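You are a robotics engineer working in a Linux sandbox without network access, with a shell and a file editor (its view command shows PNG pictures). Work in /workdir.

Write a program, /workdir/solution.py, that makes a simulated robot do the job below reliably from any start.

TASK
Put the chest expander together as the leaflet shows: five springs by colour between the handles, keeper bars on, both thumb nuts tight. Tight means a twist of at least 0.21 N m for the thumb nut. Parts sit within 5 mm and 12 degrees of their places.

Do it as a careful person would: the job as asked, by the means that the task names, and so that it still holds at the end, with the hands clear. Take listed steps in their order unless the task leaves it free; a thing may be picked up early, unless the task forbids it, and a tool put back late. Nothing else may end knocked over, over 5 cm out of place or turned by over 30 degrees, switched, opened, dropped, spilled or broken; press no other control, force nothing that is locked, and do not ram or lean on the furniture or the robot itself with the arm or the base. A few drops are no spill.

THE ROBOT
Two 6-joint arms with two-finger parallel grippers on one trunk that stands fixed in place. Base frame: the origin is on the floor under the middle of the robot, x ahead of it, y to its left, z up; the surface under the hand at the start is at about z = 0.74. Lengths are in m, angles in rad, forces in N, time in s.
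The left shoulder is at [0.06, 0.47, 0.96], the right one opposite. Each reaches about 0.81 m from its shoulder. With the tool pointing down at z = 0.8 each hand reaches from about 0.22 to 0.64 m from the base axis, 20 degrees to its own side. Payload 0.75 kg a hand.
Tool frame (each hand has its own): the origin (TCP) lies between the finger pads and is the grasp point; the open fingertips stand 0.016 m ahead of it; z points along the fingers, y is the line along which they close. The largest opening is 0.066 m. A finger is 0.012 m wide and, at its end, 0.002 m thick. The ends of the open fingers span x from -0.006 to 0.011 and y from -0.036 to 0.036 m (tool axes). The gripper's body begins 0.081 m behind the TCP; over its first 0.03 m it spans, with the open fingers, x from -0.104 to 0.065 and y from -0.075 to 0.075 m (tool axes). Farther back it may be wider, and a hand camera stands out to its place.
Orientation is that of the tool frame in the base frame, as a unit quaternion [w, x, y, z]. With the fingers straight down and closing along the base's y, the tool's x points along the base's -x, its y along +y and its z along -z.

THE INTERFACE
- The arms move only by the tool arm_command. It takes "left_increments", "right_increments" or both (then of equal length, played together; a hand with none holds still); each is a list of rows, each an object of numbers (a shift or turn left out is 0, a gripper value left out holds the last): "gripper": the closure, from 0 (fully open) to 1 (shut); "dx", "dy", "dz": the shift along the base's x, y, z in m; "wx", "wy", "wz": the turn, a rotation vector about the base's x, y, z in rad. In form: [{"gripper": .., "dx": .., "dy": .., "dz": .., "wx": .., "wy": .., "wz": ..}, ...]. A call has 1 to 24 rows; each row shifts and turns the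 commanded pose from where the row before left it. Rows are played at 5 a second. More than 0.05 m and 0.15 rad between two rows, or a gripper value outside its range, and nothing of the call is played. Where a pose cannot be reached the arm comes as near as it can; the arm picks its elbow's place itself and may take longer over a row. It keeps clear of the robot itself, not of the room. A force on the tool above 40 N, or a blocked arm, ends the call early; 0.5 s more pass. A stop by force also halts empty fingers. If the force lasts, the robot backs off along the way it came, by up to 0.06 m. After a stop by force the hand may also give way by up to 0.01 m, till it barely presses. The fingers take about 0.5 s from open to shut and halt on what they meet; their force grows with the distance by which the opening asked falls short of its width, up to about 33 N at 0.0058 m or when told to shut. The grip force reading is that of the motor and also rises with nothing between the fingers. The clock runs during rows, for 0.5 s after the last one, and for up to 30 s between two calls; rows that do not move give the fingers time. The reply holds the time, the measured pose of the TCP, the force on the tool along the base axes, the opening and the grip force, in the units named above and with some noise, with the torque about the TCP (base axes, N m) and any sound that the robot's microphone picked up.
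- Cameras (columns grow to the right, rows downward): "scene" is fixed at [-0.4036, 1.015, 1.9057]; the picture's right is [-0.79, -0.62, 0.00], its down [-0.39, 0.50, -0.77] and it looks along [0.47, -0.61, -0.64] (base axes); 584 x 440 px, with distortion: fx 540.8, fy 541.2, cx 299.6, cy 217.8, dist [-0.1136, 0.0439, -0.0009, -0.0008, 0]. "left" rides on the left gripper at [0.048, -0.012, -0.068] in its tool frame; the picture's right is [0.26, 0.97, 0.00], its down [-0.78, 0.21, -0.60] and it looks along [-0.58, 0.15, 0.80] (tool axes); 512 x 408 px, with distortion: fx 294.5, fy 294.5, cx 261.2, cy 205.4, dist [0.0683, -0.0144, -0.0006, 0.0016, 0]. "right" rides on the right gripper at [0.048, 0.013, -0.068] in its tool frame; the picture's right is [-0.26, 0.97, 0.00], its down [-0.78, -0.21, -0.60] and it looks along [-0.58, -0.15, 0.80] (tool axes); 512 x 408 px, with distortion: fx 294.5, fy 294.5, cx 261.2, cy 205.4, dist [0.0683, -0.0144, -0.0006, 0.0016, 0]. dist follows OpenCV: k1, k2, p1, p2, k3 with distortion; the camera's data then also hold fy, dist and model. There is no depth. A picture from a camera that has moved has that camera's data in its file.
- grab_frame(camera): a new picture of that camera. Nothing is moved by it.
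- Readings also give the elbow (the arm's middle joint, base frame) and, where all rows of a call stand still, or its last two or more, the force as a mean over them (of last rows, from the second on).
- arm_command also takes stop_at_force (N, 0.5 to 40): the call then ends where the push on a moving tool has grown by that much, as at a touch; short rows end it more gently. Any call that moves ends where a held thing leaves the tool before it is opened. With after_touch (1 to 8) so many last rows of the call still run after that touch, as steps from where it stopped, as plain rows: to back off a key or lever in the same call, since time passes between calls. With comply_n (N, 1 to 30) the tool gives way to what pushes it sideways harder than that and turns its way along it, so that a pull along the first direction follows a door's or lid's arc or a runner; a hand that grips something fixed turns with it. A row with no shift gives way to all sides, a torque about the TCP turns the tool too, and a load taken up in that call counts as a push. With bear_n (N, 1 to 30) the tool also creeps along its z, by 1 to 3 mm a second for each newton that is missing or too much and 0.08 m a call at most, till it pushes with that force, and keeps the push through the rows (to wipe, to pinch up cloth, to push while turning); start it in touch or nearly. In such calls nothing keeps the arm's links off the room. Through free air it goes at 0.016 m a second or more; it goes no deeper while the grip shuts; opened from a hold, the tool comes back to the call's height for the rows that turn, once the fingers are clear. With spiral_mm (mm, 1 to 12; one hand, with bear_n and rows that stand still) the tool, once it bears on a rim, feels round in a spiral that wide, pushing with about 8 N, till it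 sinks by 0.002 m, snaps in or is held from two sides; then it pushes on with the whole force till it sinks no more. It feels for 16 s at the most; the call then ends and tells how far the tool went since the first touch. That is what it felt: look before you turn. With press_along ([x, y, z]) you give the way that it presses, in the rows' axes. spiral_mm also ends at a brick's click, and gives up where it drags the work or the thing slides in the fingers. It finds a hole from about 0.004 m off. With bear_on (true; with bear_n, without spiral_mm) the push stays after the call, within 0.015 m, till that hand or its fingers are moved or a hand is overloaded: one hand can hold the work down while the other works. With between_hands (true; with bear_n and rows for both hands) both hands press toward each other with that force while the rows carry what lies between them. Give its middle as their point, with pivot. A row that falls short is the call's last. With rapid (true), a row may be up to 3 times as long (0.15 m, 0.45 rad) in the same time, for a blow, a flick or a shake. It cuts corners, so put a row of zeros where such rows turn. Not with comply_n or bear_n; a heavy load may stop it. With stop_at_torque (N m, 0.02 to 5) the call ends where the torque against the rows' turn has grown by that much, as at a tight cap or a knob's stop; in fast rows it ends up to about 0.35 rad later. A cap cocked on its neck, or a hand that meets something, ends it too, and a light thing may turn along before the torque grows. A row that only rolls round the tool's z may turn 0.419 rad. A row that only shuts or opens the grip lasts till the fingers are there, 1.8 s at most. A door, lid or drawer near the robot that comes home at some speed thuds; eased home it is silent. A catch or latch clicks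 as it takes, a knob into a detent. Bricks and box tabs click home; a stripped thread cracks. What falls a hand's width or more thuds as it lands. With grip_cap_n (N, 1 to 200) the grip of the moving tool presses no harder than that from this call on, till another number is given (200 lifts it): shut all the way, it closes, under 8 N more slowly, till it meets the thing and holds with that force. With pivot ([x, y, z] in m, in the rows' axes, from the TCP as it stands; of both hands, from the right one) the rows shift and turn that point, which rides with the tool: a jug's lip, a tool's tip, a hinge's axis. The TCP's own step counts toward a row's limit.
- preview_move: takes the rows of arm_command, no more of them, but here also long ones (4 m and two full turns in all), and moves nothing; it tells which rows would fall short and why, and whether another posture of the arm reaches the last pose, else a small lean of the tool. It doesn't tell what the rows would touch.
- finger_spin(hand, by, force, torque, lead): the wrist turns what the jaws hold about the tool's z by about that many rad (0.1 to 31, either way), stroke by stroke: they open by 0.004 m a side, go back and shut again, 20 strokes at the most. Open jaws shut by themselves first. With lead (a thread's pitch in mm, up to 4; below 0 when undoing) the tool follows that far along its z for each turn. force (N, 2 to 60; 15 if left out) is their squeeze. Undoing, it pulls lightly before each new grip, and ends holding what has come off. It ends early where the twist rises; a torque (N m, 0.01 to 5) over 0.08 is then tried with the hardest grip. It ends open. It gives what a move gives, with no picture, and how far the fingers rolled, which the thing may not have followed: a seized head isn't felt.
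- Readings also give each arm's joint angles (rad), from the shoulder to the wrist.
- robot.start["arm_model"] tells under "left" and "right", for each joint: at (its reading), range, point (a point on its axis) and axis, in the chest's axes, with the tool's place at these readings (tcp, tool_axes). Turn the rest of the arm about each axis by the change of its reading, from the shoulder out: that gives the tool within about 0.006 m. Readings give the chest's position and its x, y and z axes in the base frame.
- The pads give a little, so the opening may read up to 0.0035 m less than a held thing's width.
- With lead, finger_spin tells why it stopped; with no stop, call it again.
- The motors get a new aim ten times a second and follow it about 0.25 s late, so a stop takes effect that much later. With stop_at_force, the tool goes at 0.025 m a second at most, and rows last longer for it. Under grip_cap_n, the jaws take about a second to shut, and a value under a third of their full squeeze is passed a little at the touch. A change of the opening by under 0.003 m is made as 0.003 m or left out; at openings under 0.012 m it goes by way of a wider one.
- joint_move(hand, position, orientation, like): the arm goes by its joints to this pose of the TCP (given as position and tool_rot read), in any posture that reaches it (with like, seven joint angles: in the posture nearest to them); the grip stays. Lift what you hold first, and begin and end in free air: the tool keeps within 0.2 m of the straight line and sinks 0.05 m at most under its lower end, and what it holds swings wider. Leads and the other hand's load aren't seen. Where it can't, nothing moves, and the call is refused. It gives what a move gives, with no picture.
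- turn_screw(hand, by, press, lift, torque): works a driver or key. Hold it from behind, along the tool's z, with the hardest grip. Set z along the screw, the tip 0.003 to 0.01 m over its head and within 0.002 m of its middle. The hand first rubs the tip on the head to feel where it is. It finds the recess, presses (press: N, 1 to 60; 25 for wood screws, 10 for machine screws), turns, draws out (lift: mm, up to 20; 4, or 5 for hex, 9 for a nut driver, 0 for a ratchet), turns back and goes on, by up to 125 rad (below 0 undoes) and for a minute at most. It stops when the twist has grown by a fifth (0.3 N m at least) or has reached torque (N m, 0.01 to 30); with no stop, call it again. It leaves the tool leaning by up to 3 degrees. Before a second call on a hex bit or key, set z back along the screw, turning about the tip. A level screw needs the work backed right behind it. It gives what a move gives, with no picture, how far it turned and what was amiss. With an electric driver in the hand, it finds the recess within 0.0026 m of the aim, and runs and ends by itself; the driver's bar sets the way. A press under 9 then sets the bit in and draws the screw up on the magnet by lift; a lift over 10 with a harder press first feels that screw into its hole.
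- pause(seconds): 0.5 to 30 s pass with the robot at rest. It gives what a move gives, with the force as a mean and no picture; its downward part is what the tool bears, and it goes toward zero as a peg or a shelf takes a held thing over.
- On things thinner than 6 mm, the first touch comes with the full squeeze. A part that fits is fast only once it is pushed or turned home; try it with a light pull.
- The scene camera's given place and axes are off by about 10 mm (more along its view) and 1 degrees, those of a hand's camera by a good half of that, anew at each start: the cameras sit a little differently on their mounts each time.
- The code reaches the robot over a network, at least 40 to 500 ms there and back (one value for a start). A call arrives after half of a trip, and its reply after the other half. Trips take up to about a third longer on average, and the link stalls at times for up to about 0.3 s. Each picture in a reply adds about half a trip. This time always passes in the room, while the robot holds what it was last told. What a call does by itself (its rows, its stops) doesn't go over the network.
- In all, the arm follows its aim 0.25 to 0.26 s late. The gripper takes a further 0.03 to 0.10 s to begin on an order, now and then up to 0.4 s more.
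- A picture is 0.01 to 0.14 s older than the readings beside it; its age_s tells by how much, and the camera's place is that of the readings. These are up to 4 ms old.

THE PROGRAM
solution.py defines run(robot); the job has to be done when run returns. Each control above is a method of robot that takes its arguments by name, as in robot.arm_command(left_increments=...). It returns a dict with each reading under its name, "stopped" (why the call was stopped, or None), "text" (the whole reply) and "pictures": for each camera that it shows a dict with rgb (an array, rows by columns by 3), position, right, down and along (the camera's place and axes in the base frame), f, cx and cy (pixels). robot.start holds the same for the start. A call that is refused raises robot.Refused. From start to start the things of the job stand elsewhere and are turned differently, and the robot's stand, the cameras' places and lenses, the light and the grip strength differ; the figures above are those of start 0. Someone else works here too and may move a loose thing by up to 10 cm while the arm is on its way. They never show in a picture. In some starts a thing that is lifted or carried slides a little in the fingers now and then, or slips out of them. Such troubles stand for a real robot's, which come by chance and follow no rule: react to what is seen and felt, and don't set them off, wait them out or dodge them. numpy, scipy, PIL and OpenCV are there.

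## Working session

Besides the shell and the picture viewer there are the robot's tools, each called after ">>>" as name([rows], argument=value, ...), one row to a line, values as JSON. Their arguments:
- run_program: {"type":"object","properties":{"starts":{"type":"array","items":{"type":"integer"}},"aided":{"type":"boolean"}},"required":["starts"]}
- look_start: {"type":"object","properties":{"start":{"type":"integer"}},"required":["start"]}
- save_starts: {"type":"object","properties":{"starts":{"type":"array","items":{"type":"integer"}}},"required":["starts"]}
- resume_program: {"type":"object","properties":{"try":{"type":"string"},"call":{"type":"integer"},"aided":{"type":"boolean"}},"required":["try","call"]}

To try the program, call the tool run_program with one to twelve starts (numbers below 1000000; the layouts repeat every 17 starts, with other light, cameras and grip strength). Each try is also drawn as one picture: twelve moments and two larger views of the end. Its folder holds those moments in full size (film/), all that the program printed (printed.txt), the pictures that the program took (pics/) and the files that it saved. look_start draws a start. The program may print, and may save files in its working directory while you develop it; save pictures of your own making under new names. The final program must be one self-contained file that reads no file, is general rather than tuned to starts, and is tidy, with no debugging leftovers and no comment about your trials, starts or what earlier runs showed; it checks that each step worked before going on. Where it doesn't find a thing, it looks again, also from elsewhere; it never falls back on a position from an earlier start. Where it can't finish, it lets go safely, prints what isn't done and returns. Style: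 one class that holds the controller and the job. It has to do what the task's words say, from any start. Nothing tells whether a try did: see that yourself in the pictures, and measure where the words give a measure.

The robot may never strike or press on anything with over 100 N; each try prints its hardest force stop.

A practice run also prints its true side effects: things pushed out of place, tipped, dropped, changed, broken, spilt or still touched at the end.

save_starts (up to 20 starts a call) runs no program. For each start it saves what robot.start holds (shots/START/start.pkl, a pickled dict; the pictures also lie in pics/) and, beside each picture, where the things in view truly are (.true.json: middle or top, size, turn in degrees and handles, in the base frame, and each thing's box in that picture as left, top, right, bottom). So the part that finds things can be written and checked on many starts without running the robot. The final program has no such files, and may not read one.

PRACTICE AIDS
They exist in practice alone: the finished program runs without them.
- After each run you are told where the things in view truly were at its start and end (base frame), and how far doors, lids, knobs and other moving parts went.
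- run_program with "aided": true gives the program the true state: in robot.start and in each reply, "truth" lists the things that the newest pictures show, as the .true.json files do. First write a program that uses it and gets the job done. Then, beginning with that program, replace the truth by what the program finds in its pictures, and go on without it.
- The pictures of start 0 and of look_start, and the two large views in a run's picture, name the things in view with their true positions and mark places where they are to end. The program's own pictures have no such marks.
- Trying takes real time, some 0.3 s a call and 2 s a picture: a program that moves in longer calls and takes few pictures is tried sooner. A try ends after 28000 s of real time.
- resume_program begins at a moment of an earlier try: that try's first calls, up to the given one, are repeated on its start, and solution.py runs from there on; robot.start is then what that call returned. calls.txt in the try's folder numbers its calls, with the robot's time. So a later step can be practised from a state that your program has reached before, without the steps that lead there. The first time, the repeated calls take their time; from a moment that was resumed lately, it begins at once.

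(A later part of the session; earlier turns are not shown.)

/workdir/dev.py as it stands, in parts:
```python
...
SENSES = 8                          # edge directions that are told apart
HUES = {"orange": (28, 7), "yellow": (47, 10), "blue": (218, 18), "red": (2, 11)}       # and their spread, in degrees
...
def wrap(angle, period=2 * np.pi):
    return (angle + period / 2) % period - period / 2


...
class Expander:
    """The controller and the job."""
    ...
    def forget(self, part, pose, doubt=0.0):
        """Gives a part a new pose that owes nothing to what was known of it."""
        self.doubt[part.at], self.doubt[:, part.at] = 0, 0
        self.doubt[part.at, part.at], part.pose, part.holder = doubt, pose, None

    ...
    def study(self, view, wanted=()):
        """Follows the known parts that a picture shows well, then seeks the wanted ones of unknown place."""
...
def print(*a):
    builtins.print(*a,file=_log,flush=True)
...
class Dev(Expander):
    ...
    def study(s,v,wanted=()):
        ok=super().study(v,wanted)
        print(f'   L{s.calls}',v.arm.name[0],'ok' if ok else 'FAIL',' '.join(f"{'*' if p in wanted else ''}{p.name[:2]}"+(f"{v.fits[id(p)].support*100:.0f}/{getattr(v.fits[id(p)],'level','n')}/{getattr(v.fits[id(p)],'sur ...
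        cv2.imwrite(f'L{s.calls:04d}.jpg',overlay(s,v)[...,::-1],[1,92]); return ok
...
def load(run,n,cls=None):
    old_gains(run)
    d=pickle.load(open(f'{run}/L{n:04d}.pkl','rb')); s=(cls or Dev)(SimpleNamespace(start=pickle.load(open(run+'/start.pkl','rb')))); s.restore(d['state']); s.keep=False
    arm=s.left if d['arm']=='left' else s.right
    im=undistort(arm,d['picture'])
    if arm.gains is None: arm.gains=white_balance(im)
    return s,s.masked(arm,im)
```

```bash
cd /workdir && python3 mont.py runs/034_start246/L0046.jpg runs/034_start246/L0052.jpg runs/034_start246/L0062.jpg runs/034_start246/L0068.jpg runs/034_start251/L0046.jpg runs/034_start251/L0052.jpg -c 3 -s 1; head -36 runs/034_start251/log.txt | cut -c1-140 | tail -28; sed -n 60,330p src/a_geom.py
```

```text
   L31 l ok *pa100/0/1 *ha85/0/1 *ha92/0/1 *ke98/0/1 *ke-- *th-- *th--
40 fingers right 3 0.98
   L43 r ok *da87/n/0
   L46 r ok *da79/0/2 *re84/n/0 *bl85/n/0 *bl81/n/0 *ye-- *ye--
   L49 r ok *da79/0/1 *re88/0/1 *bl83/0/0 *bl92/0/1 *ye84/n/0 *ye--
   L52 r ok *da93/0/1 *re91/0/1 *bl86/0/1 *bl82/0/1 *ye82/0/1 *ye--
   L55 r ok *da81/0/2 *ha-- *ha-- *re76/0/1 *bl78/0/1 *bl79/0/1 *ye85/1/4 *ye--
   L59 r ok *da92/0/1 *ha-- *ha87/0/1 *re72/0/2 *bl70/0/1 *bl81/0/0 *ye69/0/1 *ye--
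   L62 r FAIL da89/0/1 bl74/0/1 ye86/0/1 *ye--
   L65 r FAIL re95/0/1 bl92/0/0 bl94/0/1 ye93/0/1 *ye--
   L68 r FAIL da86/0/1 *ye--
   L71 r FAIL bl94/0/1 ye93/0/1 *ye--
   L74 r FAIL da92/0/1 re80/0/2 bl84/0/2 ye93/0/1 *ye--
   L77 r FAIL da89/0/1 re93/0/1 bl93/0/1 ye95/0/1 *ye--
   L80 l FAIL pa100/0/1 ha87/0/1 *ye-- th91/0/0 th94/0/1
   L83 l FAIL ha91/0/1 *ye-- ke96/0/1 ke96/0/1 th97/0/1
   L86 l FAIL pa100/0/1 ha90/0/1 *ye--
   L89 l FAIL ha87/0/2 *ye--
   L92 l FAIL pa100/0/1 ha83/0/1 *ye-- th96/0/1 th96/0/1
   L95 l FAIL pa100/0/1 *ye-- ke96/0/0 ke99/0/0
Trouble: a yellow spring is not to be seen
MARK 95 95 t 165.4
STEP t 165 wall 213
   L98 l ok *pa100/0/1 *ha94/0/0 *ha93/0/1 *ke97/0/0 *ke97/0/0 *th94/0/0 *th96/0/0
   L101 l ok *pa100/0/1 *ha91/0/0 *ha-- *ke98/0/0 *ke94/0/0 *th94/0/0 *th94/0/0
   L104 l ok *pa100/0/0 *ha95/0/1 *ha95/0/1 *ke98/0/1 *ke98/0/0 *th94/0/0 *th--
   L107 l ok *pa99/0/0 *ha85/0/1 *ha91/0/0 *ke91/0/0 *ke89/0/0 *th90/0/0 *th94/0/1
   L110 l ok *pa100/0/1 da83/0/1 *ha88/0/1 *ha91/0/1 *ke94/0/0 *ke91/0/0 *th-- *th--
def twist(pose):
    return np.r_[pose[:3, 3], Rotation.from_matrix(pose[:3, :3]).as_rotvec()]


def adjoint(pose):
    """Carries a small twist (shift, turn) out of the given frame."""
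    rotation = pose[:3, :3]
    return np.block([[rotation, np.cross(pose[:3, 3], rotation.T).T], [np.zeros((3, 3)), rotation]])


def yaw_of(pose):
    return np.arctan2(pose[1, 0], pose[0, 0])


def wrap(angle, period=2 * np.pi):
    return (angle + period / 2) % period - period / 2


def spread(*sigmas):
    return np.diag(np.square(sigmas))


# ------------------------------------------------------------------------------- part models

def box(xs, ys, zs, bevel=0.0):
    ranges = np.array([xs, ys, zs], float)
    inner = ranges + [bevel, -bevel]
    return np.array([corner for k in range(3) for corner in itertools.product(
        *[ranges[i] if i == k else inner[i] for i in range(3)])])


def lathe(axis, centre, profile, sides=24):
    """Rings about a coordinate axis, given as (place along it, radius)."""
    angle = np.arange(sides) * 2 * np.pi / sides
    rings = [np.c_[np.full(sides, at), radius * np.cos(angle), radius * np.sin(angle)] for at, radius in profile]
    return np.roll(np.vstack(rings), axis, axis=1) + centre


def shape(solids, rims=(), tints=(), length=None, spacing=1.5, crease=60, period=np.pi):
    """Samples the edges of convex solids and the rims of holes. Tints are coloured spots on top;
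    the period is the turn after which the thing looks alike, 0 for a round one."""
    edges, planes = [], []
    for corners in solids:
        corners = np.unique(corners, axis=0) * 1e-3
        hull = ConvexHull(corners)
        normals = hull.equations[:, :3]
        planes.append(np.unique(hull.equations.round(6), axis=0))
        for i, k in np.argwhere(hull.neighbors > np.arange(len(normals))[:, None]):
            first, second = normals[i], normals[hull.neighbors[i, k]]
            if first @ second < 0.9998:
                edges.append((*corners[np.delete(hull.simplices[i], k)], first, second, first + second,
                              first @ second < np.cos(np.radians(crease))))
    for ring in rims:
        ring, up = ring * 1e-3, np.cross(ring[1] - ring[0], ring[2] - ring[1])
        edges += [(a, b, up, up, ring.mean(0) - a, True) for a, b in zip(ring, np.roll(ring, 1, axis=0))]
    samples = []
    for a, b, *rest in edges:
        count = max(1, round(np.linalg.norm(b - a) * 1e3 / spacing))
        samples += [(a + (b - a) * (k + 0.5) / count, (b - a) / count, *rest) for k in range(count)]
    points, runs, first, second, outward, sharp = map(np.array, zip(*samples))
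    weights = np.ones(len(points))
    if length is not None:
        weights[np.abs(runs[:, length]) < 0.95 * np.linalg.norm(runs, axis=1)] = 2.5
    spots = [(*spot, TINTS.index(tint)) for tint, places in tints for spot in places]
    spots = np.array(spots, float).reshape(-1, 4)
    return SimpleNamespace(points=points, runs=runs, first=first, second=second, outward=outward, sharp=sharp,
                           weights=weights, trust=weights, planes=planes, period=period, angle=0, low=points.min(0),
                           high=points.max(0), spots=spots[:, :3] * 1e-3, tints=spots[:, 3].astype(int))


def handle_shape(barred=False):
    """Origin under the stud, x toward the springs, y along the bar; with or without its keeper bar."""
    solids = [box((-11.6, 11.6), (-71.7, 71.7), (0, 10), 0.8),
              lathe(1, (-85.15, 0, 13.25), [(-60.9, 10.5), (-35, 12.55), (0, 12.87), (35, 12.55), (60.9, 10.5)]),
              lathe(2, (0, 0, 0), [(10, 2.9), (32, 2.9), (33, 2.1)], 16)]
    if barred:
        solids.append(box((-10, 10), (-70, 70), (12.5, 21.5)))
    else:
        solids += [lathe(2, (0, y, 0), [(10, 2.6), (20.3, 2.6), (21.8, 1.7)], 16) for y in (-56, -28, 28, 56)]
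    holes = [lathe(2, (0, y, 0), [(21.5, 3.32)], 16) for y in (-56, -28, 28, 56) if barred]
    for side in (1, -1):
        solids.append(lathe(1, (-85.15, 0, 13.25), [(side * 60.9, 12.73), (side * 71, 12.73)]))
        solids.append(np.array([(x, side * y, z) for y in (61.4, 70.6)
                                for x, z in ((-10.6, 0.5), (-10.6, 9.67), (-77, 22.35), (-77, 1))]))
    dark = [(-7, y, 10.1) for y in range(-60, 61, 20)] + [(x, y, 9 - x / 5) for x in (-30, -60) for y in (-66, 66)]
    steel = [(x, y, 21.5) for x in (-5, 5) for y in range(-42, 43, 28) if barred]
    orange = [(-85, y, 26.2) for y in range(-50, 51, 10)]
    model = shape(solids, holes, [("orange", orange), ("dark", dark), ("steel", steel)], period=2 * np.pi)
    if barred:
        model.trust = np.where((model.points[:, 2] > 0.012) & (model.points[:, 0] > -0.0102), 0.15, 1)     # it has play
    return model


def spring_shape(colour):
    """Origin in the middle, x along the spring, the eyes level."""
    solids, rims = [lathe(0, (0, 0, 0), [(-35, 7.5), (35, 7.5)])], []
    for end in (1, -1):
        solids += [lathe(0, (0, 0, 0), [(end * 35, 6.43), (end * 96.35, 6.43), (end * 103.4, 2.6)]),
                   lathe(2, (end * 120, 0, 0), [(-1.25, 8), (1.25, 8)]),
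                   box(sorted((end * 103.4, end * 112.6)), (-3.1, 3.1), (-1.25, 1.25))]
        rims.append(lathe(2, (end * 120, 0, 0), [(1.25, 4.2)], 16))
    model = shape(solids, rims, [(colour, [(x, 0, 7.5) for x in range(-30, 31, 6)])], length=0)
    x, y, z = np.abs(model.points.T) * 1e3
    model.weights[(x > 35.1) & (x < 103.5)] = 0.15                          # the ribbed coils have no clear outline
    model.weights[(x > 103.5) & (model.points[:, 2] < 1e-3)] = 0            # only the eyes' upper faces stand out
    model.weights[(x > 103.3) & (x < 113) & (y < 3)] = 0                    # no seams where the solids meet
    model.weights[(x > 34.9) & (x < 35.1) & (np.hypot(y, z) < 7)] = 0
    return model


def keeper_shape(on_side):
    """Origin under the middle, y along the bar, which lies flat or stands on its narrow side."""
    if on_side:
        x, z, rims = 4.5, 20, [lathe(0, (0, 0, 10), [(side * 4.5, 3.32)], 16)[::side] for side in (1, -1)]
    else:
        x, z, rims = 10, 9, [lathe(2, (0, 0, 0), [(9, 3.32)], 16)]
    holes = [rim + (0, y, 0) for rim in rims for y in range(-56, 57, 28)]
    steel = [(side * x / 2, y, z) for side in (1, -1) for y in range(-42, 43, 28)]
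    model = shape([box((-x, x), (-70, 70), (0, z))], holes, [("steel", steel)], length=1)
    if on_side:                                                             # its sides mirror the table
        _, y, z = np.abs(model.points.T) * 1e3
        model.angle, model.weights = np.pi / 2, np.select([z < 0.1, (z > 19.9) & (y > 69.9)], [0.05, 6], 1)
        model.trust = model.weights
    return model


def nut_shape(angle):
    """A nut that rests with its top tipped so far toward x. Origin on the ground under the middle of its disc."""
    def rings(profile, sides):
        return lathe(2, (0, 0, -10), profile, sides) @ turn((0, angle, 0)).T

    solids = [rings([(3.5, 7.5), (5, 13.64), (14.8, 13.64)], 36), rings([(0, 7.5), (3.5, 7.5)], 24)]
    middle = np.array([0, 0, -np.vstack(solids)[:, 2].min()])
    holes = [rings([(14.8, 2.96)], 16) + middle, rings([(0, 2.96)], 16)[::-1] + middle]
    face = rings([(14.8, 9) if angle < 1 else (4.2, 10.6) if angle > 2 else (10, 13.64)], 8)
    model = shape([solid + middle for solid in solids], holes, [("yellow", face[face[:, 2] > 0.1] + middle)],
                  period=2 * np.pi * (np.sin(angle) > 0.1))
    model.angle, model.middle = angle, middle[2]
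    radius = np.linalg.norm(np.cross(model.points * 1e3 - middle, (np.sin(angle), 0, np.cos(angle))), axis=1)
    model.weights = np.select([radius < 4, radius < 13], [5, 0.3], 1)       # its hole tells which way up it is
    return model


def board_shape(tint, rails):
    """Origin under the middle, x along the long side."""
    bare = [(x, y, 8) for x in (-80, -40, 0, 40, 80) for y in (-63, -21, 21, 63)]
    if not rails:
        bare = [(x, y, 8) for x in (-138, -70, 0, 70, 138) for y in (-98, 0, 98) if abs(x) > 100 or y]
    solids = [box((-145, 145), (-105, 105), (0, 8))] + [box((x - 6, x + 6), (-99, 99), (7, 18)) for x in rails]
    model = shape(solids, tints=[(tint, bare)], spacing=3)
    model.weights *= np.isin(np.round(model.points[:, 2] * 1e3, 2), (8, 18))        # only the upper edges stand out
    return model


def finger_solids(width):
    """The tapering ends of both fingers in the tool frame."""
    section = [(8.87, 0, 1.7, 16), (-1.12, 0, 1.7, 16), (16.3, 3.83, 18.7, -22), (-28.7, 7.66, 35.7, -60)]
    return [np.array([(x, side * (width * 500 + y), z) for x, *ys, z in section for y in ys]) for side in (1, -1)]


def finger_shape(width):
    """Only the outline that stands out against the background, and the hollow in each finger's inner face."""
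    def mirrored(points):
        return [np.array([(x, side * (width * 500 + y), z) for x, y, z in points[::side]]) for side in (1, -1)]

    dark = np.vstack(mirrored([(4, 0, 12), (12, 4, 0), (-4, 1, 4)]))
    hollows = mirrored([(2.7, 1.8, -2.1), (-12.9, 6.1, -45), (11.2, 6.1, -45)])
    model = shape(finger_solids(width), hollows, [("dark", dark)], crease=179)
    x, y, z = model.points.T
    inner = (x < -0.002) & (np.abs(y) < width / 2 + 0.006)
    model.weights *= (z > -0.016) | (inner | model.sharp) & (z > -0.04)
    model.trust = model.weights * np.where(model.sharp, 0.2, 1)             # in dim light the hollows hardly show
    return model


def hand_shape(width):
    """All of a gripper that may hide something."""
    sections = ((-14, 16, 3.5, 19, -19), (-22, 29, 5, 27, -33), (-30, 34, 7, 34, -50), (-40, 34, 9, 42, -80))
    roots = [np.array([(x, side * (width * 500 + y), z) for *xy, z in sections for x in xy[:2] for y in xy[2:]])
             for side in (1, -1)]
    return shape(finger_solids(width) + roots + [box((-104, 65), (-75, 75), (-200, -81))], spacing=50)


def hidden(model, eye, points, grow=-1.5e-4):
    """Which points the model hides from the eye; all in the model's frame."""
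    hit = np.zeros(len(points), bool)
    for planes in model.planes:
        room = grow - planes[:, :3] @ eye - planes[:, 3]
        rate = (points - eye) @ planes[:, :3].T
        share = room / np.where(np.abs(rate) < 1e-12, 1e-12, rate)
        hit |= np.where(rate < 0, share, 0).max(1) < np.minimum(np.where(rate >= 0, share, 1).min(1), 1)
    return hit


def outline(model, eye):
    """The samples on the silhouette and on the creases that face the eye."""
    sight = eye - model.points
    first, second = (model.first * sight).sum(1) > 0, (model.second * sight).sum(1) > 0
    return np.flatnonzero(((first != second) | (first & model.sharp)) & (model.weights > 0))


# ---------------------------------------------------------------------------------- pictures

def white_balance(image):
    """The gain for each colour that makes the picture's greyish parts, mostly the table, a middle grey."""
    value = image.max(2)
    grey = (np.ptp(image, axis=2) < 0.3 * value) & (value > 0.45 * np.percentile(value, 70))
    return 125 / np.median(image[grey], axis=0)


def prepare(image, valid, gains):
    """The gradients of a balanced picture and its cues: one map for each edge direction and each tint."""
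    smooth = cv2.GaussianBlur(image, (0, 0), 0.7)
    gx, gy = cv2.Scharr(smooth, -1, 1, 0) / 32, cv2.Scharr(smooth, -1, 0, 1) / 32
    xx, xy, yy = (np.einsum("ijk,ijk->ij", a, b) for a, b in ((gx, gx), (gx, gy), (gy, gy)))
    energy = xx + yy + 1e-6
    grain = float(np.sqrt(np.median(energy[valid]))) if valid.any() else 1.0
    strength = energy / (energy + (5 + 2 * grain) ** 2)
    cos, sin = (xx - yy) / energy, 2 * xy / energy
    cues = [strength * np.maximum(cos * float(np.cos(a)) + sin * float(np.sin(a)), 0) ** 2
            for a in np.arange(SENSES) * 2 * np.pi / SENSES]
    hue, saturation, value = cv2.split(cv2.cvtColor(smooth.clip(0) / 255, cv2.COLOR_RGB2HSV))
    glare = np.clip(((smooth / gains).max(2) - 242) / 10, 0, 1)             # overexposure shifts and pales a colour
    vivid = np.clip((saturation - 0.38) / 0.1 + glare, 0, 1) * np.clip((value - 0.08) / 0.1, 0, 1)
    cues += [vivid * np.exp(-0.5 * (wrap(hue - middle, 360) / (width * (1 + glare))) ** 2) for middle, width in HUES.values()]
    cues += [np.clip(margin / 0.1, 0, 1) for margin in (
        0.47 - value, np.minimum(value - 0.25, 0.5 - saturation), np.minimum(value - 0.48, 0.45 - saturation))]
    return SimpleNamespace(image=image, valid=valid, gx=gx, gy=gy, grain=grain, cues=np.array(cues), blurred={})


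def blurred_cues(view, sigma):
    """The cues, widened so that a near miss still scores; what is out of sight counts little."""
    if sigma not in view.blurred:
        maps = np.array([cv2.GaussianBlur(cue, (0, 0), sigma) for cue in view.cues * view.valid])
        maps[:SENSES] = np.minimum(maps[:SENSES] * max(1.0, 0.7 * sigma), 1)
        maps[:, ~view.valid] = 0.25
        view.blurred[sigma] = maps
    return view.blurred[sigma]


def project(view, points):
    return points[..., :2] / np.maximum(points[..., 2:], 1e-3) * view.lens[0, 0] + view.lens[:2, 2]


def pixels(view, points):
    """Rows and columns of points in the camera's frame, kept within the picture."""
    places = np.rint(project(view, points)).astype(int).clip(0, np.array(view.valid.shape[::-1]) - 1)
    return places[..., 1], places[..., 0]


def image_edges(view, model, pose, chosen):
    """Camera points, pixel places, pixel normals and pixel lengths of the chosen samples."""
    points = carry(pose, model.points[chosen])
    places = project(view, points)
    runs = project(view, points + model.runs[chosen] @ pose[:3, :3].T) - places
    lengths = np.linalg.norm(runs, axis=1) + 1e-9
    return points, places, np.c_[-runs[:, 1], runs[:, 0]] / lengths[:, None], lengths


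def sense_of(normals):
    return np.rint(np.arctan2(normals[:, 1], normals[:, 0]) / np.pi * SENSES).astype(int) % SENSES


def edge_rates(view, pose, points, normals):
    """Pixels that each edge moves along its normal for a small twist of the model."""
    depth = points[:, 2]
    rates = np.c_[normals, -(normals * points[:, :2]).sum(1) / depth] * (view.lens[0, 0] / depth)[:, None]
    rates = rates @ pose[:3, :3]
    return np.c_[rates, np.cross(carry(inverse(pose), points), rates)]
```

View /workdir/tmp/m.png

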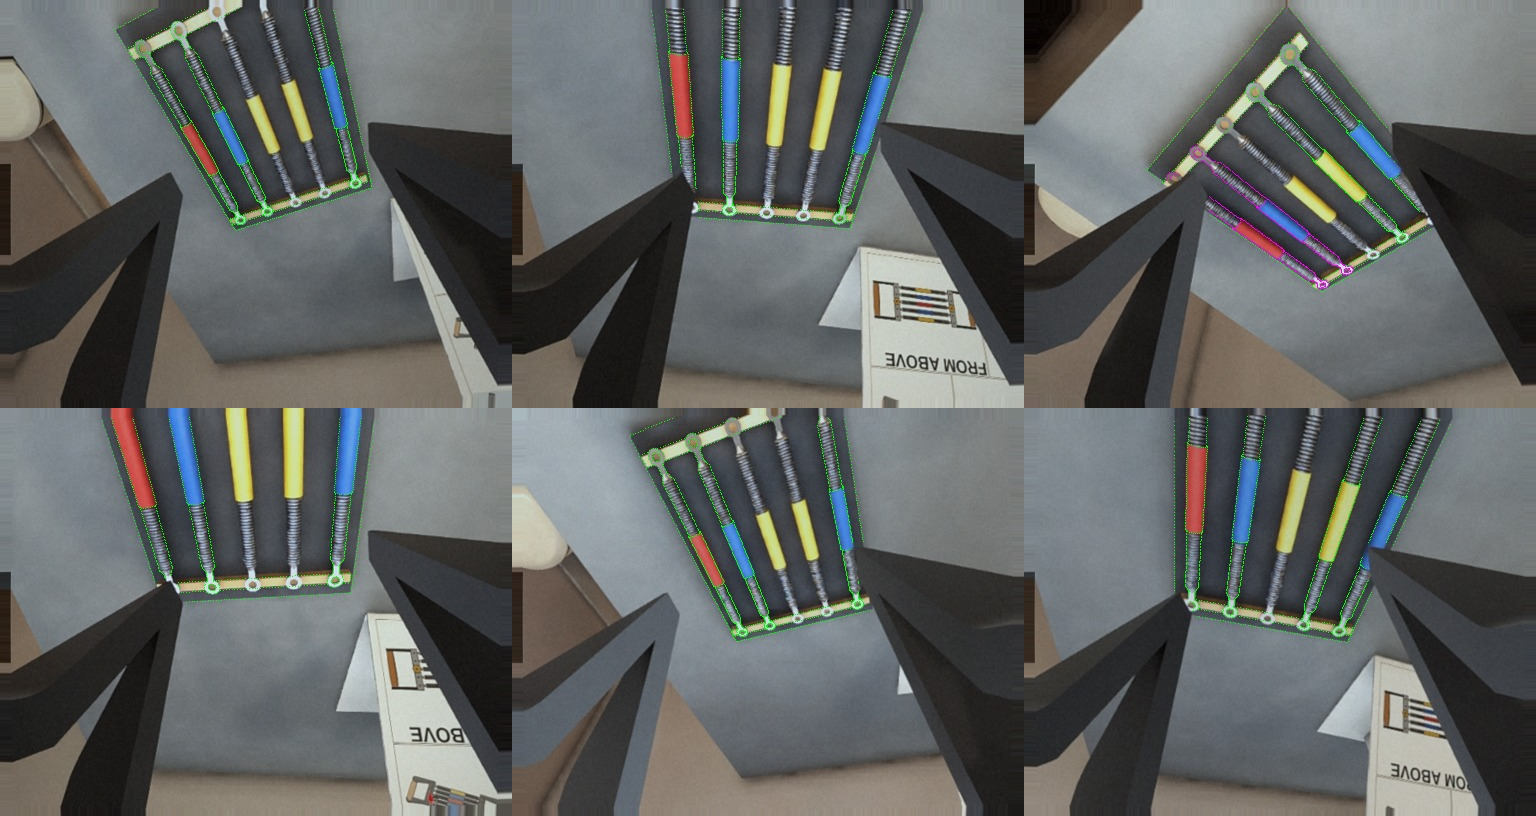

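```bash
cd /workdir && sed -n 330,508p src/a_geom.py; cat > t50.py <<'E'
import sys,glob,pickle,builtins
from dev import *
for r in sorted(glob.glob('runs/034_*')+glob.glob('runs/028_*')+glob.glob('runs/027_*')):
    L=sorted(glob.glob(r+'/L*.pkl'))
    ns=[int(f[-8:-4]) for f in L]
    out=[]
    k=[n for n in ns if n>44][2]
    try: s,v=load(r,k)
    except Exception as e: builtins.print(r,e); continue
    sm=cv2.GaussianBlur(v.image,(0,0),0.7); hsv=cv2.cvtColor(sm.clip(0)/255,cv2.COLOR_RGB2HSV)
    raw=(sm/v.arm.gains).max(2)
    for name,lo,hi in (('y',38,75),('b',190,250),('r',-20,15)):
        h=wrap(hsv[...,0]-(lo+hi)/2,360)+(lo+hi)/2
        m=(h>lo)&(h<hi)&(hsv[...,1]>0.42)&(hsv[...,2]>0.4)&v.valid
        m=cv2.erode(m.astype(np.uint8),np.ones((5,5)))>0
        out.append(f"{name} n{m.sum():5d} h{np.median(h[m]) if m.any() else 0:5.0f} s{np.median(hsv[...,1][m]) if m.any() else 0:.2f} raw{np.median(raw[m]) if m.any() else 0:4.0f}")
    builtins.print(r[-12:],v.arm.name[0],v.arm.gains.round(2),' | '.join(out))
E
OMP_NUM_THREADS=1 python3 t50.py 2>&1 | tail -40
```

```text
def nearest_edges(view, places, normals, reach):
    """Offset and strength of the likeliest edge along each normal."""
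    along = np.arange(-reach - 1, reach + 1.01, 0.5)
    grid = (places[:, None] + along[None, :, None] * normals[:, None]).astype(np.float32)
    gx, gy = (cv2.remap(g, grid[..., 0], grid[..., 1], cv2.INTER_CUBIC) for g in (view.gx, view.gy))
    nx, ny = normals.T[:, :, None, None]
    across, aside = np.linalg.norm(gx * nx + gy * ny, axis=2), np.linalg.norm(gy * nx - gx * ny, axis=2)
    before, here, after = across[:, :-2], across[:, 1:-1], across[:, 2:]
    peak = (here >= before) & (here > after) & (here > 1.5 * aside[:, 1:-1]) & (here > 1 + 1.5 * view.grain)
    offsets = along[1:-1] + 0.25 * (before - after) / np.minimum(before - 2 * here + after, -1e-6)
    strengths = peak * here / (here + 8)
    best = (strengths * np.exp(-0.5 * np.minimum(offsets / (0.6 * reach), 30) ** 2)).argmax(1)
    rows = np.arange(len(places))
    return np.where(peak[rows, best], offsets[rows, best], 0), strengths[rows, best]


def search(view, model, pose, doubt, chosen, spots, random):
    """The pose near the expected one that best matches the cues, by sampling ever more narrowly."""
    points, _, normals, lengths = image_edges(view, model, pose, chosen)
    rates = edge_rates(view, pose, points, normals)
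    blur = np.sqrt(np.mean(((rates @ doubt) * rates).sum(1)))
    if blur < 0.8:
        return pose
    share = lengths * model.weights[chosen]
    picked = np.searchsorted(np.cumsum(share) / share.sum(), (np.arange(120) + 0.5) / 120)
    probes = np.vstack([model.points[chosen[picked]], model.spots[spots]]).astype(np.float32)
    layers = np.r_[sense_of(normals[picked]), SENSES + model.tints[spots]]
    weights = np.r_[np.full(120, 1 / 120), np.full(len(spots), 0.4 / max(len(model.spots), 1))]
    values, axes = np.linalg.eigh(doubt)
    root = axes * np.sqrt(values.clip(0))
    count = int(np.clip(150 * blur, 300, 2500))
    best, scale = np.zeros((1, 6)), 1.2
    while blur * scale > 0.6:
        tries = np.vstack([best, best[random.integers(len(best), size=count)] + scale * random.normal(size=(count, 6))])
        moves = tries @ root.T
        rotations = (pose[:3, :3] @ turn(moves[:, 3:])).astype(np.float32)
        moved = probes @ rotations.transpose(0, 2, 1) + carry(pose, moves[:, :3]).astype(np.float32)[:, None]
        cues = blurred_cues(view, 1 if blur * scale < 4 else 2.5 if blur * scale < 12 else 5)
        scores = cues[(layers, *pixels(view, moved))] @ weights - 0.004 * np.square(tries).sum(1)
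        best, scale = tries[np.argsort(-scores)[:max(6, count // 40)]], scale * 0.6
    return pose @ step(root @ best[0])


def refine(view, model, pose, expected, doubt, chosen):
    """Fits the samples to the nearest edges. Gives the pose, what the picture tells of it, and the support."""
    prior = np.zeros((7, 7))
    prior[:6, :6], prior[6, 6] = np.linalg.inv(doubt + 1e-12 * np.eye(6)), 1 / 0.3 ** 2
    swell = 0.0
    for reach in (4, 3, 3, 2, 2, 1.5, 1.5):
        points, places, normals, lengths = image_edges(view, model, pose, chosen)
        rates = edge_rates(view, pose, points, normals)
        rates = np.c_[rates, np.sign((rates[:, :3] * model.outward[chosen]).sum(1))]
        offsets, strengths = nearest_edges(view, places + swell * rates[:, 6:] * normals, normals, reach)
        weights = strengths * np.minimum(lengths / 3, 1) * np.minimum(model.trust[chosen], 1)
        weights /= (1 + (offsets / (0.5 * reach)) ** 2) ** 2 * 0.5 ** 2
        info, pull = rates.T @ (rates * weights[:, None]), rates.T @ (weights * offsets)
        change = np.linalg.solve(info + prior, pull + prior @ np.r_[twist(inverse(pose) @ expected), -swell])
        pose, swell, pull = pose @ step(change[:6]), swell + change[6], pull - info @ change
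    # All outlines may look a little too wide or too narrow; that freedom is taken out of the result.
    link = info[:6, 6] / (info[6, 6] + prior[6, 6])
    pull = pull[:6] - link * (pull[6] - prior[6, 6] * swell)
    info = info[:6, :6] - np.outer(link, info[6, :6])
    middle = np.average(points, axis=0, weights=lengths)
    lever = adjoint(frame(carry(inverse(pose), middle)))
    floor = lever @ spread(*[1e-4 + 5e-4 * middle[2]] * 3, *[0.002] * 3) @ lever.T
    soften = np.linalg.inv(np.eye(6) + info @ floor)
    near = np.maximum(1.0, 3.5e-4 * view.lens[0, 0] / points[:, 2])
    matched = (strengths > 0) & (np.abs(offsets) < near)
    likeness, trusted = (np.average(matched, weights=lengths * w[chosen]) for w in (model.weights, model.trust))
    return SimpleNamespace(pose=pose, info=soften @ info, pull=soften @ pull, likeness=likeness, support=max(likeness, trusted))


def from_above(view, camera, height, corner, size, pitch):
    """The picture as a map of a level plane: columns along x and rows along y from the corner."""
    plane = inverse(camera) @ np.array([[pitch, 0, corner[0]], [0, pitch, corner[1]], [0, 0, height], [0, 0, 1]])
    warp = dict(M=view.lens @ plane[:3], dsize=size, flags=cv2.INTER_LINEAR | cv2.WARP_INVERSE_MAP)
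    ahead = np.add.outer(np.arange(size[1]) * plane[2, 1], np.arange(size[0]) * plane[2, 0]) + plane[2, 2] > 0.02
    return cv2.warpPerspective(view.image, borderMode=cv2.BORDER_REPLICATE, **warp), \
        (cv2.warpPerspective(view.valid.astype(np.float32), **warp) > 0.99) & ahead


def match(cues, model, pitch):
    """Best score and heading of the model's top view at every place of a map of cues."""
    chosen = outline(model, np.array([1e-3, 1e-3, 10.0]))
    chosen = chosen[~hidden(model, np.array([1e-3, 1e-3, 10.0]), model.points[chosen])]
    share = np.linalg.norm(model.runs[chosen, :2], axis=1) * model.weights[chosen]
    chosen = chosen[np.searchsorted(np.cumsum(share) / share.sum(), (np.arange(60) + 0.5) / 60)]
    probes = np.vstack([model.points[chosen], model.spots])
    weights = np.r_[np.full(60, 1 / 60), np.full(len(model.spots), 0.6 / len(model.spots))].astype(np.float32)
    pad = int(np.linalg.norm(probes, axis=1).max() / pitch) + 2
    rows, columns = cues.shape[1:]
    padded = np.pad(cues, ((0, 0), (pad, pad), (pad, pad)), constant_values=0.25)
    best, heading = np.zeros((2, rows, columns), np.float32)
    for yaw in np.arange(0, max(model.period, 0.01), np.radians(4)):
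        rotation = turn((0, 0, yaw))
        runs = model.runs[chosen] @ rotation.T
        layers = np.r_[sense_of(np.c_[-runs[:, 1], runs[:, 0]]), SENSES + model.tints]
        total = np.zeros((rows, columns), np.float32)
        for layer, weight, (x, y, _) in zip(layers, weights, np.rint(probes @ rotation.T / pitch).astype(int) + pad):
            total += weight * padded[layer, y:y + rows, x:x + columns]
        heading[total > best] = yaw
        best = np.maximum(best, total)
    return best, heading


# -------------------------------------------------------------------------------- kinematics

def chain(arm, joints):
    """The tool's pose at these joint angles, and the twist that each joint gives it."""
    pose, pivots, axes = np.eye(4), [], []
    for point, axis, rotation in zip(arm.points, arm.axes, turn(arm.axes * (joints - arm.zero)[:, None])):
        pivots.append(carry(pose, point))
        axes.append(pose[:3, :3] @ axis)
        pose = pose @ frame(point - rotation @ point, rotation)
    return pose @ arm.home, np.hstack([np.cross(pivots, axes), axes]).T


def solve(arm, goal, joints):
    """The joint angles near the given ones that put the tool at the goal, or None."""
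    for _ in range(40):
        pose, twists = chain(arm, joints)
        gap, rates = twist(inverse(pose) @ goal), adjoint(inverse(pose)) @ twists
        if np.abs(gap).max() < 1e-5:
            return joints
        change = np.linalg.solve(rates.T @ rates + 1e-6 * np.eye(6), rates.T @ gap)
        joints = joints + change * min(1, 0.4 / np.abs(change).max())
        joints[2] = max(joints[2], 0.25)
    return None


def downward(position, yaw, tilt=0.0, lean=0.0):
    """A tool pose with the fingers down and its x along the heading. They tilt toward its -x and lean sideways."""
    return flat(*position, yaw) @ frame(rotation=(np.pi + lean, 0, 0)) @ frame(rotation=(0, -tilt, 0))


def strain(arm, poses):
    """A quick measure of how hard these tool poses are for an arm, there and somewhat higher; infinite if too hard."""
    wrist = poses[..., :3, 3] - 0.2 * poses[..., :3, 2] - arm.points[1] - arm.shift
    radius = np.hypot(wrist[..., 0], wrist[..., 1])
    stretch = np.hypot(radius, np.maximum(np.abs(wrist[..., 2]), np.abs(wrist[..., 2] + 0.08)))
    roll = np.abs(wrap(np.arctan2(poses[..., 1, 0], poses[..., 0, 0]) - np.arctan2(wrist[..., 1], wrist[..., 0]) + np.pi))
    cost = np.maximum(stretch - 0.56, 0) * 8 + np.maximum(0.3 - radius, 0) * 5 + 0.02 * roll ** 2
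    return np.where((stretch < 0.596) & (radius > 0.2) & (roll < 2.75), cost, np.inf)


def holds(places, leans=(0,), tilts=(0, 0.17, 0.32, 0.45, -0.17, -0.32)):
    """Tool poses in a part's frame. A place is (middle of the fingertips, heading, width, cost, is it round)."""
    found = []
    for place, tilt, lean in itertools.product(places, tilts, leans):
        tip, yaw, width, cost, is_round = place
        tip = np.array(tip) * 1e-3 + (0, 0, 0.004 * abs(tilt) + 0.002 * abs(lean))
        found.append(SimpleNamespace(pose=downward(tip, yaw, tilt, lean) @ frame(-TIP), width=width * 1e-3,
                                     tilt=tilt, lean=lean, round=is_round,
                                     cost=cost + abs(tilt) * (1.5 if tilt < 0 else 1) + 4 * abs(lean)))
    return found


def inside(model, points, grow):
    return any(((points @ planes[:, :3].T + planes[:, 3]).max(1) < grow).any() for planes in model.planes)


def raised(pose, height):
    return frame((0, 0, height)) @ pose


class Expander:
    """The controller and the job."""

    PLAY = np.array([1.2, 1.2, 1.5, 2.0, 2.0, 2.5]) * 1e-3     # slack between a motor and its link
    BAND = np.array([5, 13, 9.5, 3, 2, 3]) * 1e-3              # first guess of how far each joint trails its aim
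    SAG = np.array([0, -12, -6, 0, -6, 0]) * 1e-3               # and of how far it hangs off its aim
    OPEN = 0.066
    NUT = np.array([0.0025, 0, 0.021])                          # the foot of a nut that is turned, in the tool frame
    TWIST = 0.21                                                # N m that make a nut tight
    STIFFNESS = 25.0                                            # of the wrist's roll, in N m for a radian
    SPARE = 0.0007                                              # the skew that tightening the second nut takes back
    CLEAR = TABLE + 0.1                                         # the TCP's least height on the way

027_start205 l [1.09 1.14 1.25] y n    0 h    0 s0.00 raw   0 | b n    0 h    0 s0.00 raw   0 | r n    0 h    0 s0.00 raw   0
027_start206 l [0.93 0.95 0.98] y n    0 h    0 s0.00 raw   0 | b n    0 h    0 s0.00 raw   0 | r n    0 h    0 s0.00 raw   0
027_start207 l [1.07 1.17 1.29] y n    0 h    0 s0.00 raw   0 | b n    0 h    0 s0.00 raw   0 | r n    0 h    0 s0.00 raw   0
027_start209 l [0.84 0.89 0.92] y n    0 h    0 s0.00 raw   0 | b n    0 h    0 s0.00 raw   0 | r n    0 h    0 s0.00 raw   0
027_start210 l [0.78 0.87 0.95] y n    0 h    0 s0.00 raw   0 | b n    0 h    0 s0.00 raw   0 | r n    0 h    0 s0.00 raw   0
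027_start211 l [1.11 1.08 1.07] y n    0 h    0 s0.00 raw   0 | b n    0 h    0 s0.00 raw   0 | r n    0 h    0 s0.00 raw   0
027_start212 l [1.16 1.23 1.35] y n    0 h    0 s0.00 raw   0 | b n    0 h    0 s0.00 raw   0 | r n    0 h    0 s0.00 raw   0
027_start214 l [1.01 1.05 1.1 ] y n    0 h    0 s0.00 raw   0 | b n    0 h    0 s0.00 raw   0 | r n    0 h    0 s0.00 raw   0
027_start215 l [0.94 1.04 1.08] y n    0 h    0 s0.00 raw   0 | b n    0 h    0 s0.00 raw   0 | r n    0 h    0 s0.00 raw   0
027_start216 l [1.02 1.12 1.2 ] y n    0 h    0 s0.00 raw   0 | b n    0 h    0 s0.00 raw   0 | r n    0 h    0 s0.00 raw   0
027_start217 l [1.01 1.04 1.11] y n    0 h    0 s0.00 raw   0 | b n    0 h    0 s0.00 raw   0 | r n    0 h    0 s0.00 raw   0
027_start220 l [0.94 0.97 1.01] y n    0 h    0 s0.00 raw   0 | b n    0 h    0 s0.00 raw   0 | r n    0 h    0 s0.00 raw   0
028_start221 r [0.83 0.9  0.94] y n 1716 h   50 s0.72 raw 244 | b n 1418 h  218 s0.70 raw 193 | r n 1223 h    2 s0.69 raw 219
028_start223 r [1.11 1.18 1.26] y n 2199 h   50 s0.73 raw 251 | b n 1771 h  218 s0.72 raw 202 | r n 1207 h    1 s0.69 raw 212
028_start224 r [0.74 0.8  0.85] y n 1761 h   53 s0.61 raw 254 | b n 1485 h  219 s0.66 raw 211 | r n 1072 h    2 s0.66 raw 250
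028_start225 r [0.99 1.01 1.02] y n 1864 h   49 s0.69 raw 240 | b n 1708 h  216 s0.69 raw 207 | r n 1334 h    2 s0.70 raw 223
028_start227 r [1.07 1.12 1.2 ] y n 1999 h   49 s0.72 raw 252 | b n 2190 h  217 s0.71 raw 196 | r n  541 h    2 s0.72 raw 201
028_start229 r [0.94 0.99 1.03] y n 2058 h   50 s0.70 raw 244 | b n 1721 h  218 s0.70 raw 200 | r n 1067 h    2 s0.67 raw 206
028_start230 r [1.09 1.13 1.2 ] y n 1655 h   46 s0.77 raw 191 | b n 1274 h  219 s0.68 raw 141 | r n 1108 h    2 s0.70 raw 158
028_start231 r [0.97 1.02 1.03] y n 1784 h   53 s0.69 raw 254 | b n 1988 h  218 s0.70 raw 217 | r n  654 h    2 s0.68 raw 236
028_start232 r [0.99 1.08 1.14] y n 1994 h   47 s0.76 raw 247 | b n 1557 h  219 s0.69 raw 172 | r n 1175 h    2 s0.68 raw 191
028_start233 r [0.87 0.91 0.95] y n 1646 h   49 s0.70 raw 228 | b n 1611 h  219 s0.69 raw 186 | r n 1154 h    2 s0.68 raw 209
028_start235 r [1.13 1.19 1.22] y n 1746 h   47 s0.76 raw 215 | b n 1651 h  219 s0.68 raw 169 | r n 1298 h    2 s0.69 raw 188
028_start236 r [1.05 1.14 1.17] y n 1814 h   45 s0.77 raw 248 | b n 1591 h  218 s0.67 raw 177 | r n 1380 h    2 s0.71 raw 215
034_start237 r [1.17 1.23 1.25] y n 1819 h   47 s0.74 raw 207 | b n 1586 h  219 s0.70 raw 170 | r n 1339 h    0 s0.67 raw 168
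034_start239 r [1.14 1.18 1.23] y n 1826 h   47 s0.76 raw 215 | b n 1797 h  217 s0.70 raw 172 | r n 1132 h    1 s0.67 raw 173
034_start240 r [1.15 1.21 1.29] y n 2011 h   45 s0.77 raw 221 | b n 1563 h  219 s0.67 raw 153 | r n 1083 h    2 s0.69 raw 167
034_start242 r [1.19 1.29 1.34] y n 1867 h   45 s0.78 raw 211 | b n 1683 h  218 s0.67 raw 153 | r n 1320 h    3 s0.72 raw 186
034_start243 r [0.87 0.94 0.96] y n 1741 h   51 s0.63 raw 242 | b n 1316 h  218 s0.66 raw 193 | r n 1181 h    2 s0.68 raw 211
034_start244 r [0.99 1.03 1.06] y n 2072 h   47 s0.76 raw 243 | b n 1977 h  219 s0.69 raw 194 | r n 1139 h    2 s0.68 raw 206
034_start245 r [0.99 1.04 1.11] y n 2088 h   47 s0.70 raw 234 | b n 1566 h  218 s0.67 raw 177 | r n 1202 h    3 s0.71 raw 212
034_start246 r [0.82 0.88 0.91] y n  398 h   55 s0.62 raw 251 | b n 2035 h  216 s0.69 raw 247 | r n 1078 h    2 s0.65 raw 248
034_start248 r [0.99 1.06 1.07] y n 1829 h   50 s0.74 raw 250 | b n 1476 h  217 s0.72 raw 204 | r n 1389 h    2 s0.69 raw 218
034_start250 r [0.92 0.99 1.07] y n 1846 h   53 s0.71 raw 254 | b n 1815 h  219 s0.72 raw 215 | r n 1183 h    2 s0.70 raw 250
034_start251 r [0.8  0.86 0.89] y n  310 h   52 s0.65 raw 233 | b n 1696 h  215 s0.68 raw 230 | r n 1239 h    2 s0.61 raw 239
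034_start252 r [0.86 0.89 0.96] y n 1561 h   64 s0.55 raw 255 | b n 1859 h  216 s0.70 raw 253 | r n 1416 h    3 s0.65 raw 255
```

```bash
cd /workdir && cat > t51.py <<'E'
import sys,glob,pickle,builtins
from dev import *
for r,n,pts in (('034_start246',52,[(265,105),(318,112),(220,100),(168,100)]),('034_start251',52,[(275,105),(316,120),(220,90),(172,85)])):
    s,v=load('runs/'+r,n)
    sm=cv2.GaussianBlur(v.image,(0,0),0.7); hsv=cv2.cvtColor(sm.clip(0)/255,cv2.COLOR_RGB2HSV); raw=sm/v.arm.gains
    for x,y in pts:
        builtins.print(r,(x,y),[tuple(int(c) for c in raw[y,x+d]) for d in (-6,-3,0,3,6)],[(int(hsv[y,x+d,0]),round(float(hsv[y,x+d,1]),2)) for d in (-6,-3,0,3,6)], v.cues[SENSES+1,y,x-6:x+7:3].round(2))
    builtins.print('max',np.percentile(raw.reshape(-1,3),[99,99.9,100],axis=0).round())
E
OMP_NUM_THREADS=1 python3 t51.py
```

```text
034_start246 (265, 105) [(241, 210, 84), (255, 250, 129), (254, 254, 157), (255, 254, 159), (254, 243, 117)] [(53, 0.61), (66, 0.47), (70, 0.36), (71, 0.35), (62, 0.5)] [0.82 0.62 0.4  0.36 0.73]
034_start246 (318, 112) [(254, 254, 162), (254, 255, 159), (254, 244, 125), (141, 124, 73), (88, 81, 81)] [(71, 0.34), (71, 0.35), (63, 0.47), (52, 0.42), (266, 0.03)] [0.29 0.34 0.71 0.39 0.  ]
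034_start246 (220, 100) [(75, 145, 248), (93, 163, 254), (95, 163, 254), (74, 136, 226), (71, 100, 155)] [(215, 0.72), (213, 0.67), (214, 0.66), (215, 0.7), (218, 0.58)] [0. 0. 0. 0. 0.]
034_start246 (168, 100) [(207, 86, 82), (248, 83, 74), (253, 93, 85), (250, 94, 87), (224, 71, 64)] [(1, 0.56), (2, 0.67), (2, 0.63), (1, 0.62), (2, 0.68)] [0.   0.03 0.08 0.06 0.  ]
max [[253. 239. 225.]
 [255. 255. 255.]
 [256. 255. 255.]]
034_start251 (275, 105) [(239, 235, 164), (243, 236, 163), (230, 222, 132), (87, 77, 55), (75, 71, 72)] [(71, 0.28), (69, 0.29), (65, 0.39), (51, 0.29), (223, 0.06)] [0.   0.   0.01 0.   0.  ]
034_start251 (316, 120) [(239, 229, 125), (238, 235, 150), (241, 236, 148), (228, 220, 128), (94, 85, 65)] [(63, 0.44), (70, 0.34), (68, 0.36), (65, 0.4), (54, 0.23)] [0.14 0.   0.   0.03 0.  ]
034_start251 (220, 90) [(73, 110, 193), (77, 133, 224), (88, 148, 233), (89, 151, 235), (77, 141, 230)] [(220, 0.66), (216, 0.69), (214, 0.66), (214, 0.66), (214, 0.7)] [0. 0. 0. 0. 0.]
034_start251 (172, 85) [(234, 82, 74), (240, 97, 90), (242, 103, 96), (240, 90, 83), (220, 68, 61)] [(2, 0.65), (2, 0.58), (1, 0.56), (1, 0.61), (2, 0.69)] [0. 0. 0. 0. 0.]
max [[241. 229. 224.]
 [244. 237. 236.]
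 [249. 244. 243.]]
```

```bash
cd /workdir && cp dev.py tmp/dev_old.py && cat > e.py <<'E'
import sys; sys.path.insert(0,'/workdir'); from ed import sub
sub('a_geom.py','''    hue, saturation, value = cv2.split(cv2.cvtColor(smooth.clip(0) / 255, cv2.COLOR_RGB2HSV))
    glare = np.clip(((smooth / gains).max(2) - 242) / 10, 0, 1)             # overexposure shifts and pales a colour
    vivid = np.clip((saturation - 0.38) / 0.1 + glare, 0, 1) * np.clip((value - 0.08) / 0.1, 0, 1)
    cues += [vivid * np.exp(-0.5 * (wrap(hue - middle, 360) / (width * (1 + glare))) ** 2) for middle, width in HUES.values()]
''','''    hue, saturation, value = cv2.split(cv2.cvtColor(smooth.clip(0) / 255, cv2.COLOR_RGB2HSV))
    raw_hue, _, exposure = cv2.split(cv2.cvtColor(smooth.clip(0) / gains, cv2.COLOR_RGB2HSV))
    glare = np.clip((exposure - 220) / 18, 0, 1)            # an overexposed colour is paler and needs no balancing
    hue = hue + glare * wrap(raw_hue - hue, 360)
    vivid = np.clip((saturation - 0.38) / 0.1 + 2 * glare, 0, 1) * np.clip((value - 0.08) / 0.1, 0, 1)
    cues += [vivid * np.exp(-0.5 * (wrap(hue - middle, 360) / (width * (1 + glare))) ** 2) for middle, width in HUES.values()]
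''')
E
python3 e.py && python3 build.py && cat > t52.py <<'E'
import sys,glob,pickle,builtins,importlib
sys.path.insert(0,'tmp')
m=importlib.import_module(sys.argv[1]); m.print=lambda *a:None
import numpy as np
for r in sys.argv[2:]:
    r='runs/'+r
    lines=[l.split() for l in open(r+'/log.txt') if l.startswith('   L')]
    lf=[int(l[0][1:]) for l in lines if l[1]=='l'][1:4:2]; rt=[int(l[0][1:]) for l in lines if l[1]=='r'][1:4]
    out=[]
    for n in lf+rt:
        s,v=m.load(r,n); lot=s.springs if v.arm is s.right else s.handles+s.keepers+s.nuts
        for p in lot: s.forget(p,None)
        m.Expander.study(s,v,[s.boards[v.arm is s.right]]+lot)
        out.append(' '.join(f"{p.name[:2]}{v.fits[id(p)].tint*100:.0f}" if id(p) in v.fits else p.name[:2]+'--' for p in lot if p.kind!='bar'))
    builtins.print(r[-3:],' | '.join(out))
E
sed -i "s/^_log=.*/_log=None/" tmp/dev_old.py
R="034_start246 034_start251 034_start252 034_start250 028_start224 028_start230 034_start242"
(OMP_NUM_THREADS=1 python3 t52.py dev $R > tmp/a.txt 2>&1 &  OMP_NUM_THREADS=1 python3 t52.py dev_old $R > tmp/b.txt 2>&1; wait); cat tmp/b.txt; echo; cat tmp/a.txt
```

```text
246 ha99 ha-- th85 th68 | ha-- ha-- th89 th-- | ye-- bl99 re100 bl99 ye-- | ye-- bl100 re100 bl-- ye-- | ye-- bl100 re100 bl99 ye--
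251 ha100 ha100 th86 th69 | ha100 ha-- th93 th-- | ye-- bl99 re100 bl100 ye-- | ye-- bl99 re100 bl-- ye57 | ye-- bl98 re100 bl98 ye--
252 ha100 ha100 th86 th64 | ha-- ha-- th89 th-- | ye69 bl100 re100 bl100 ye70 | ye68 bl100 re100 bl-- ye-- | ye68 bl100 re100 bl100 ye68
250 ha100 ha-- th92 th87 | ha-- ha-- th96 th-- | ye96 bl100 re100 bl100 ye96 | ye97 bl100 re100 bl-- ye-- | ye93 bl100 re100 bl100 ye82
224 ha93 ha-- th98 th55 | ha-- ha-- th80 th-- | ye78 bl100 re100 bl100 ye68 | ye71 bl100 re100 bl-- ye-- | ye92 bl100 re100 bl-- ye84
230 ha100 ha-- th93 th54 | ha-- ha-- th92 th-- | ye100 bl100 re100 bl100 ye100 | ye99 bl100 re100 bl-- ye-- | ye99 bl100 re100 bl100 ye100
242 ha98 ha-- th95 th93 | ha-- ha-- th98 th-- | ye99 bl100 re100 bl100 ye99 | ye100 bl100 re100 bl-- ye-- | ye99 bl100 re100 bl-- ye99

246 ha99 ha-- th74 th85 | ha-- ha-- th89 th-- | ye83 bl100 re100 bl100 ye84 | ye82 bl100 re100 bl-- ye-- | ye82 bl99 re100 bl100 ye83
251 ha100 ha100 th87 th73 | ha100 ha-- th93 th-- | ye83 bl99 re100 bl100 ye83 | ye89 bl100 re100 bl-- ye-- | ye90 bl99 re100 bl99 ye86
252 ha100 ha100 th86 th76 | ha-- ha-- th89 th-- | ye83 bl100 re99 bl100 ye83 | ye82 bl99 re99 bl-- ye-- | ye83 bl98 re99 bl99 ye83
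250 ha100 ha-- th92 th98 | ha-- ha-- th95 th-- | ye100 bl100 re100 bl100 ye100 | ye100 bl100 re100 bl-- ye-- | ye99 bl100 re100 bl100 ye94
224 ha100 ha-- th98 th80 | ha-- ha-- th95 th-- | ye95 bl100 re100 bl100 ye88 | ye89 bl100 re100 bl-- ye-- | ye97 bl100 re100 bl100 ye99
230 ha100 ha-- th94 th60 | ha-- ha-- th92 th-- | ye100 bl100 re100 bl100 ye100 | ye99 bl100 re100 bl-- ye-- | ye99 bl100 re100 bl100 ye100
242 ha98 ha-- th95 th96 | ha-- ha-- th97 th-- | ye99 bl100 re100 bl100 ye98 | ye100 bl100 re100 bl-- ye-- | ye99 bl100 re100 bl-- ye99
```

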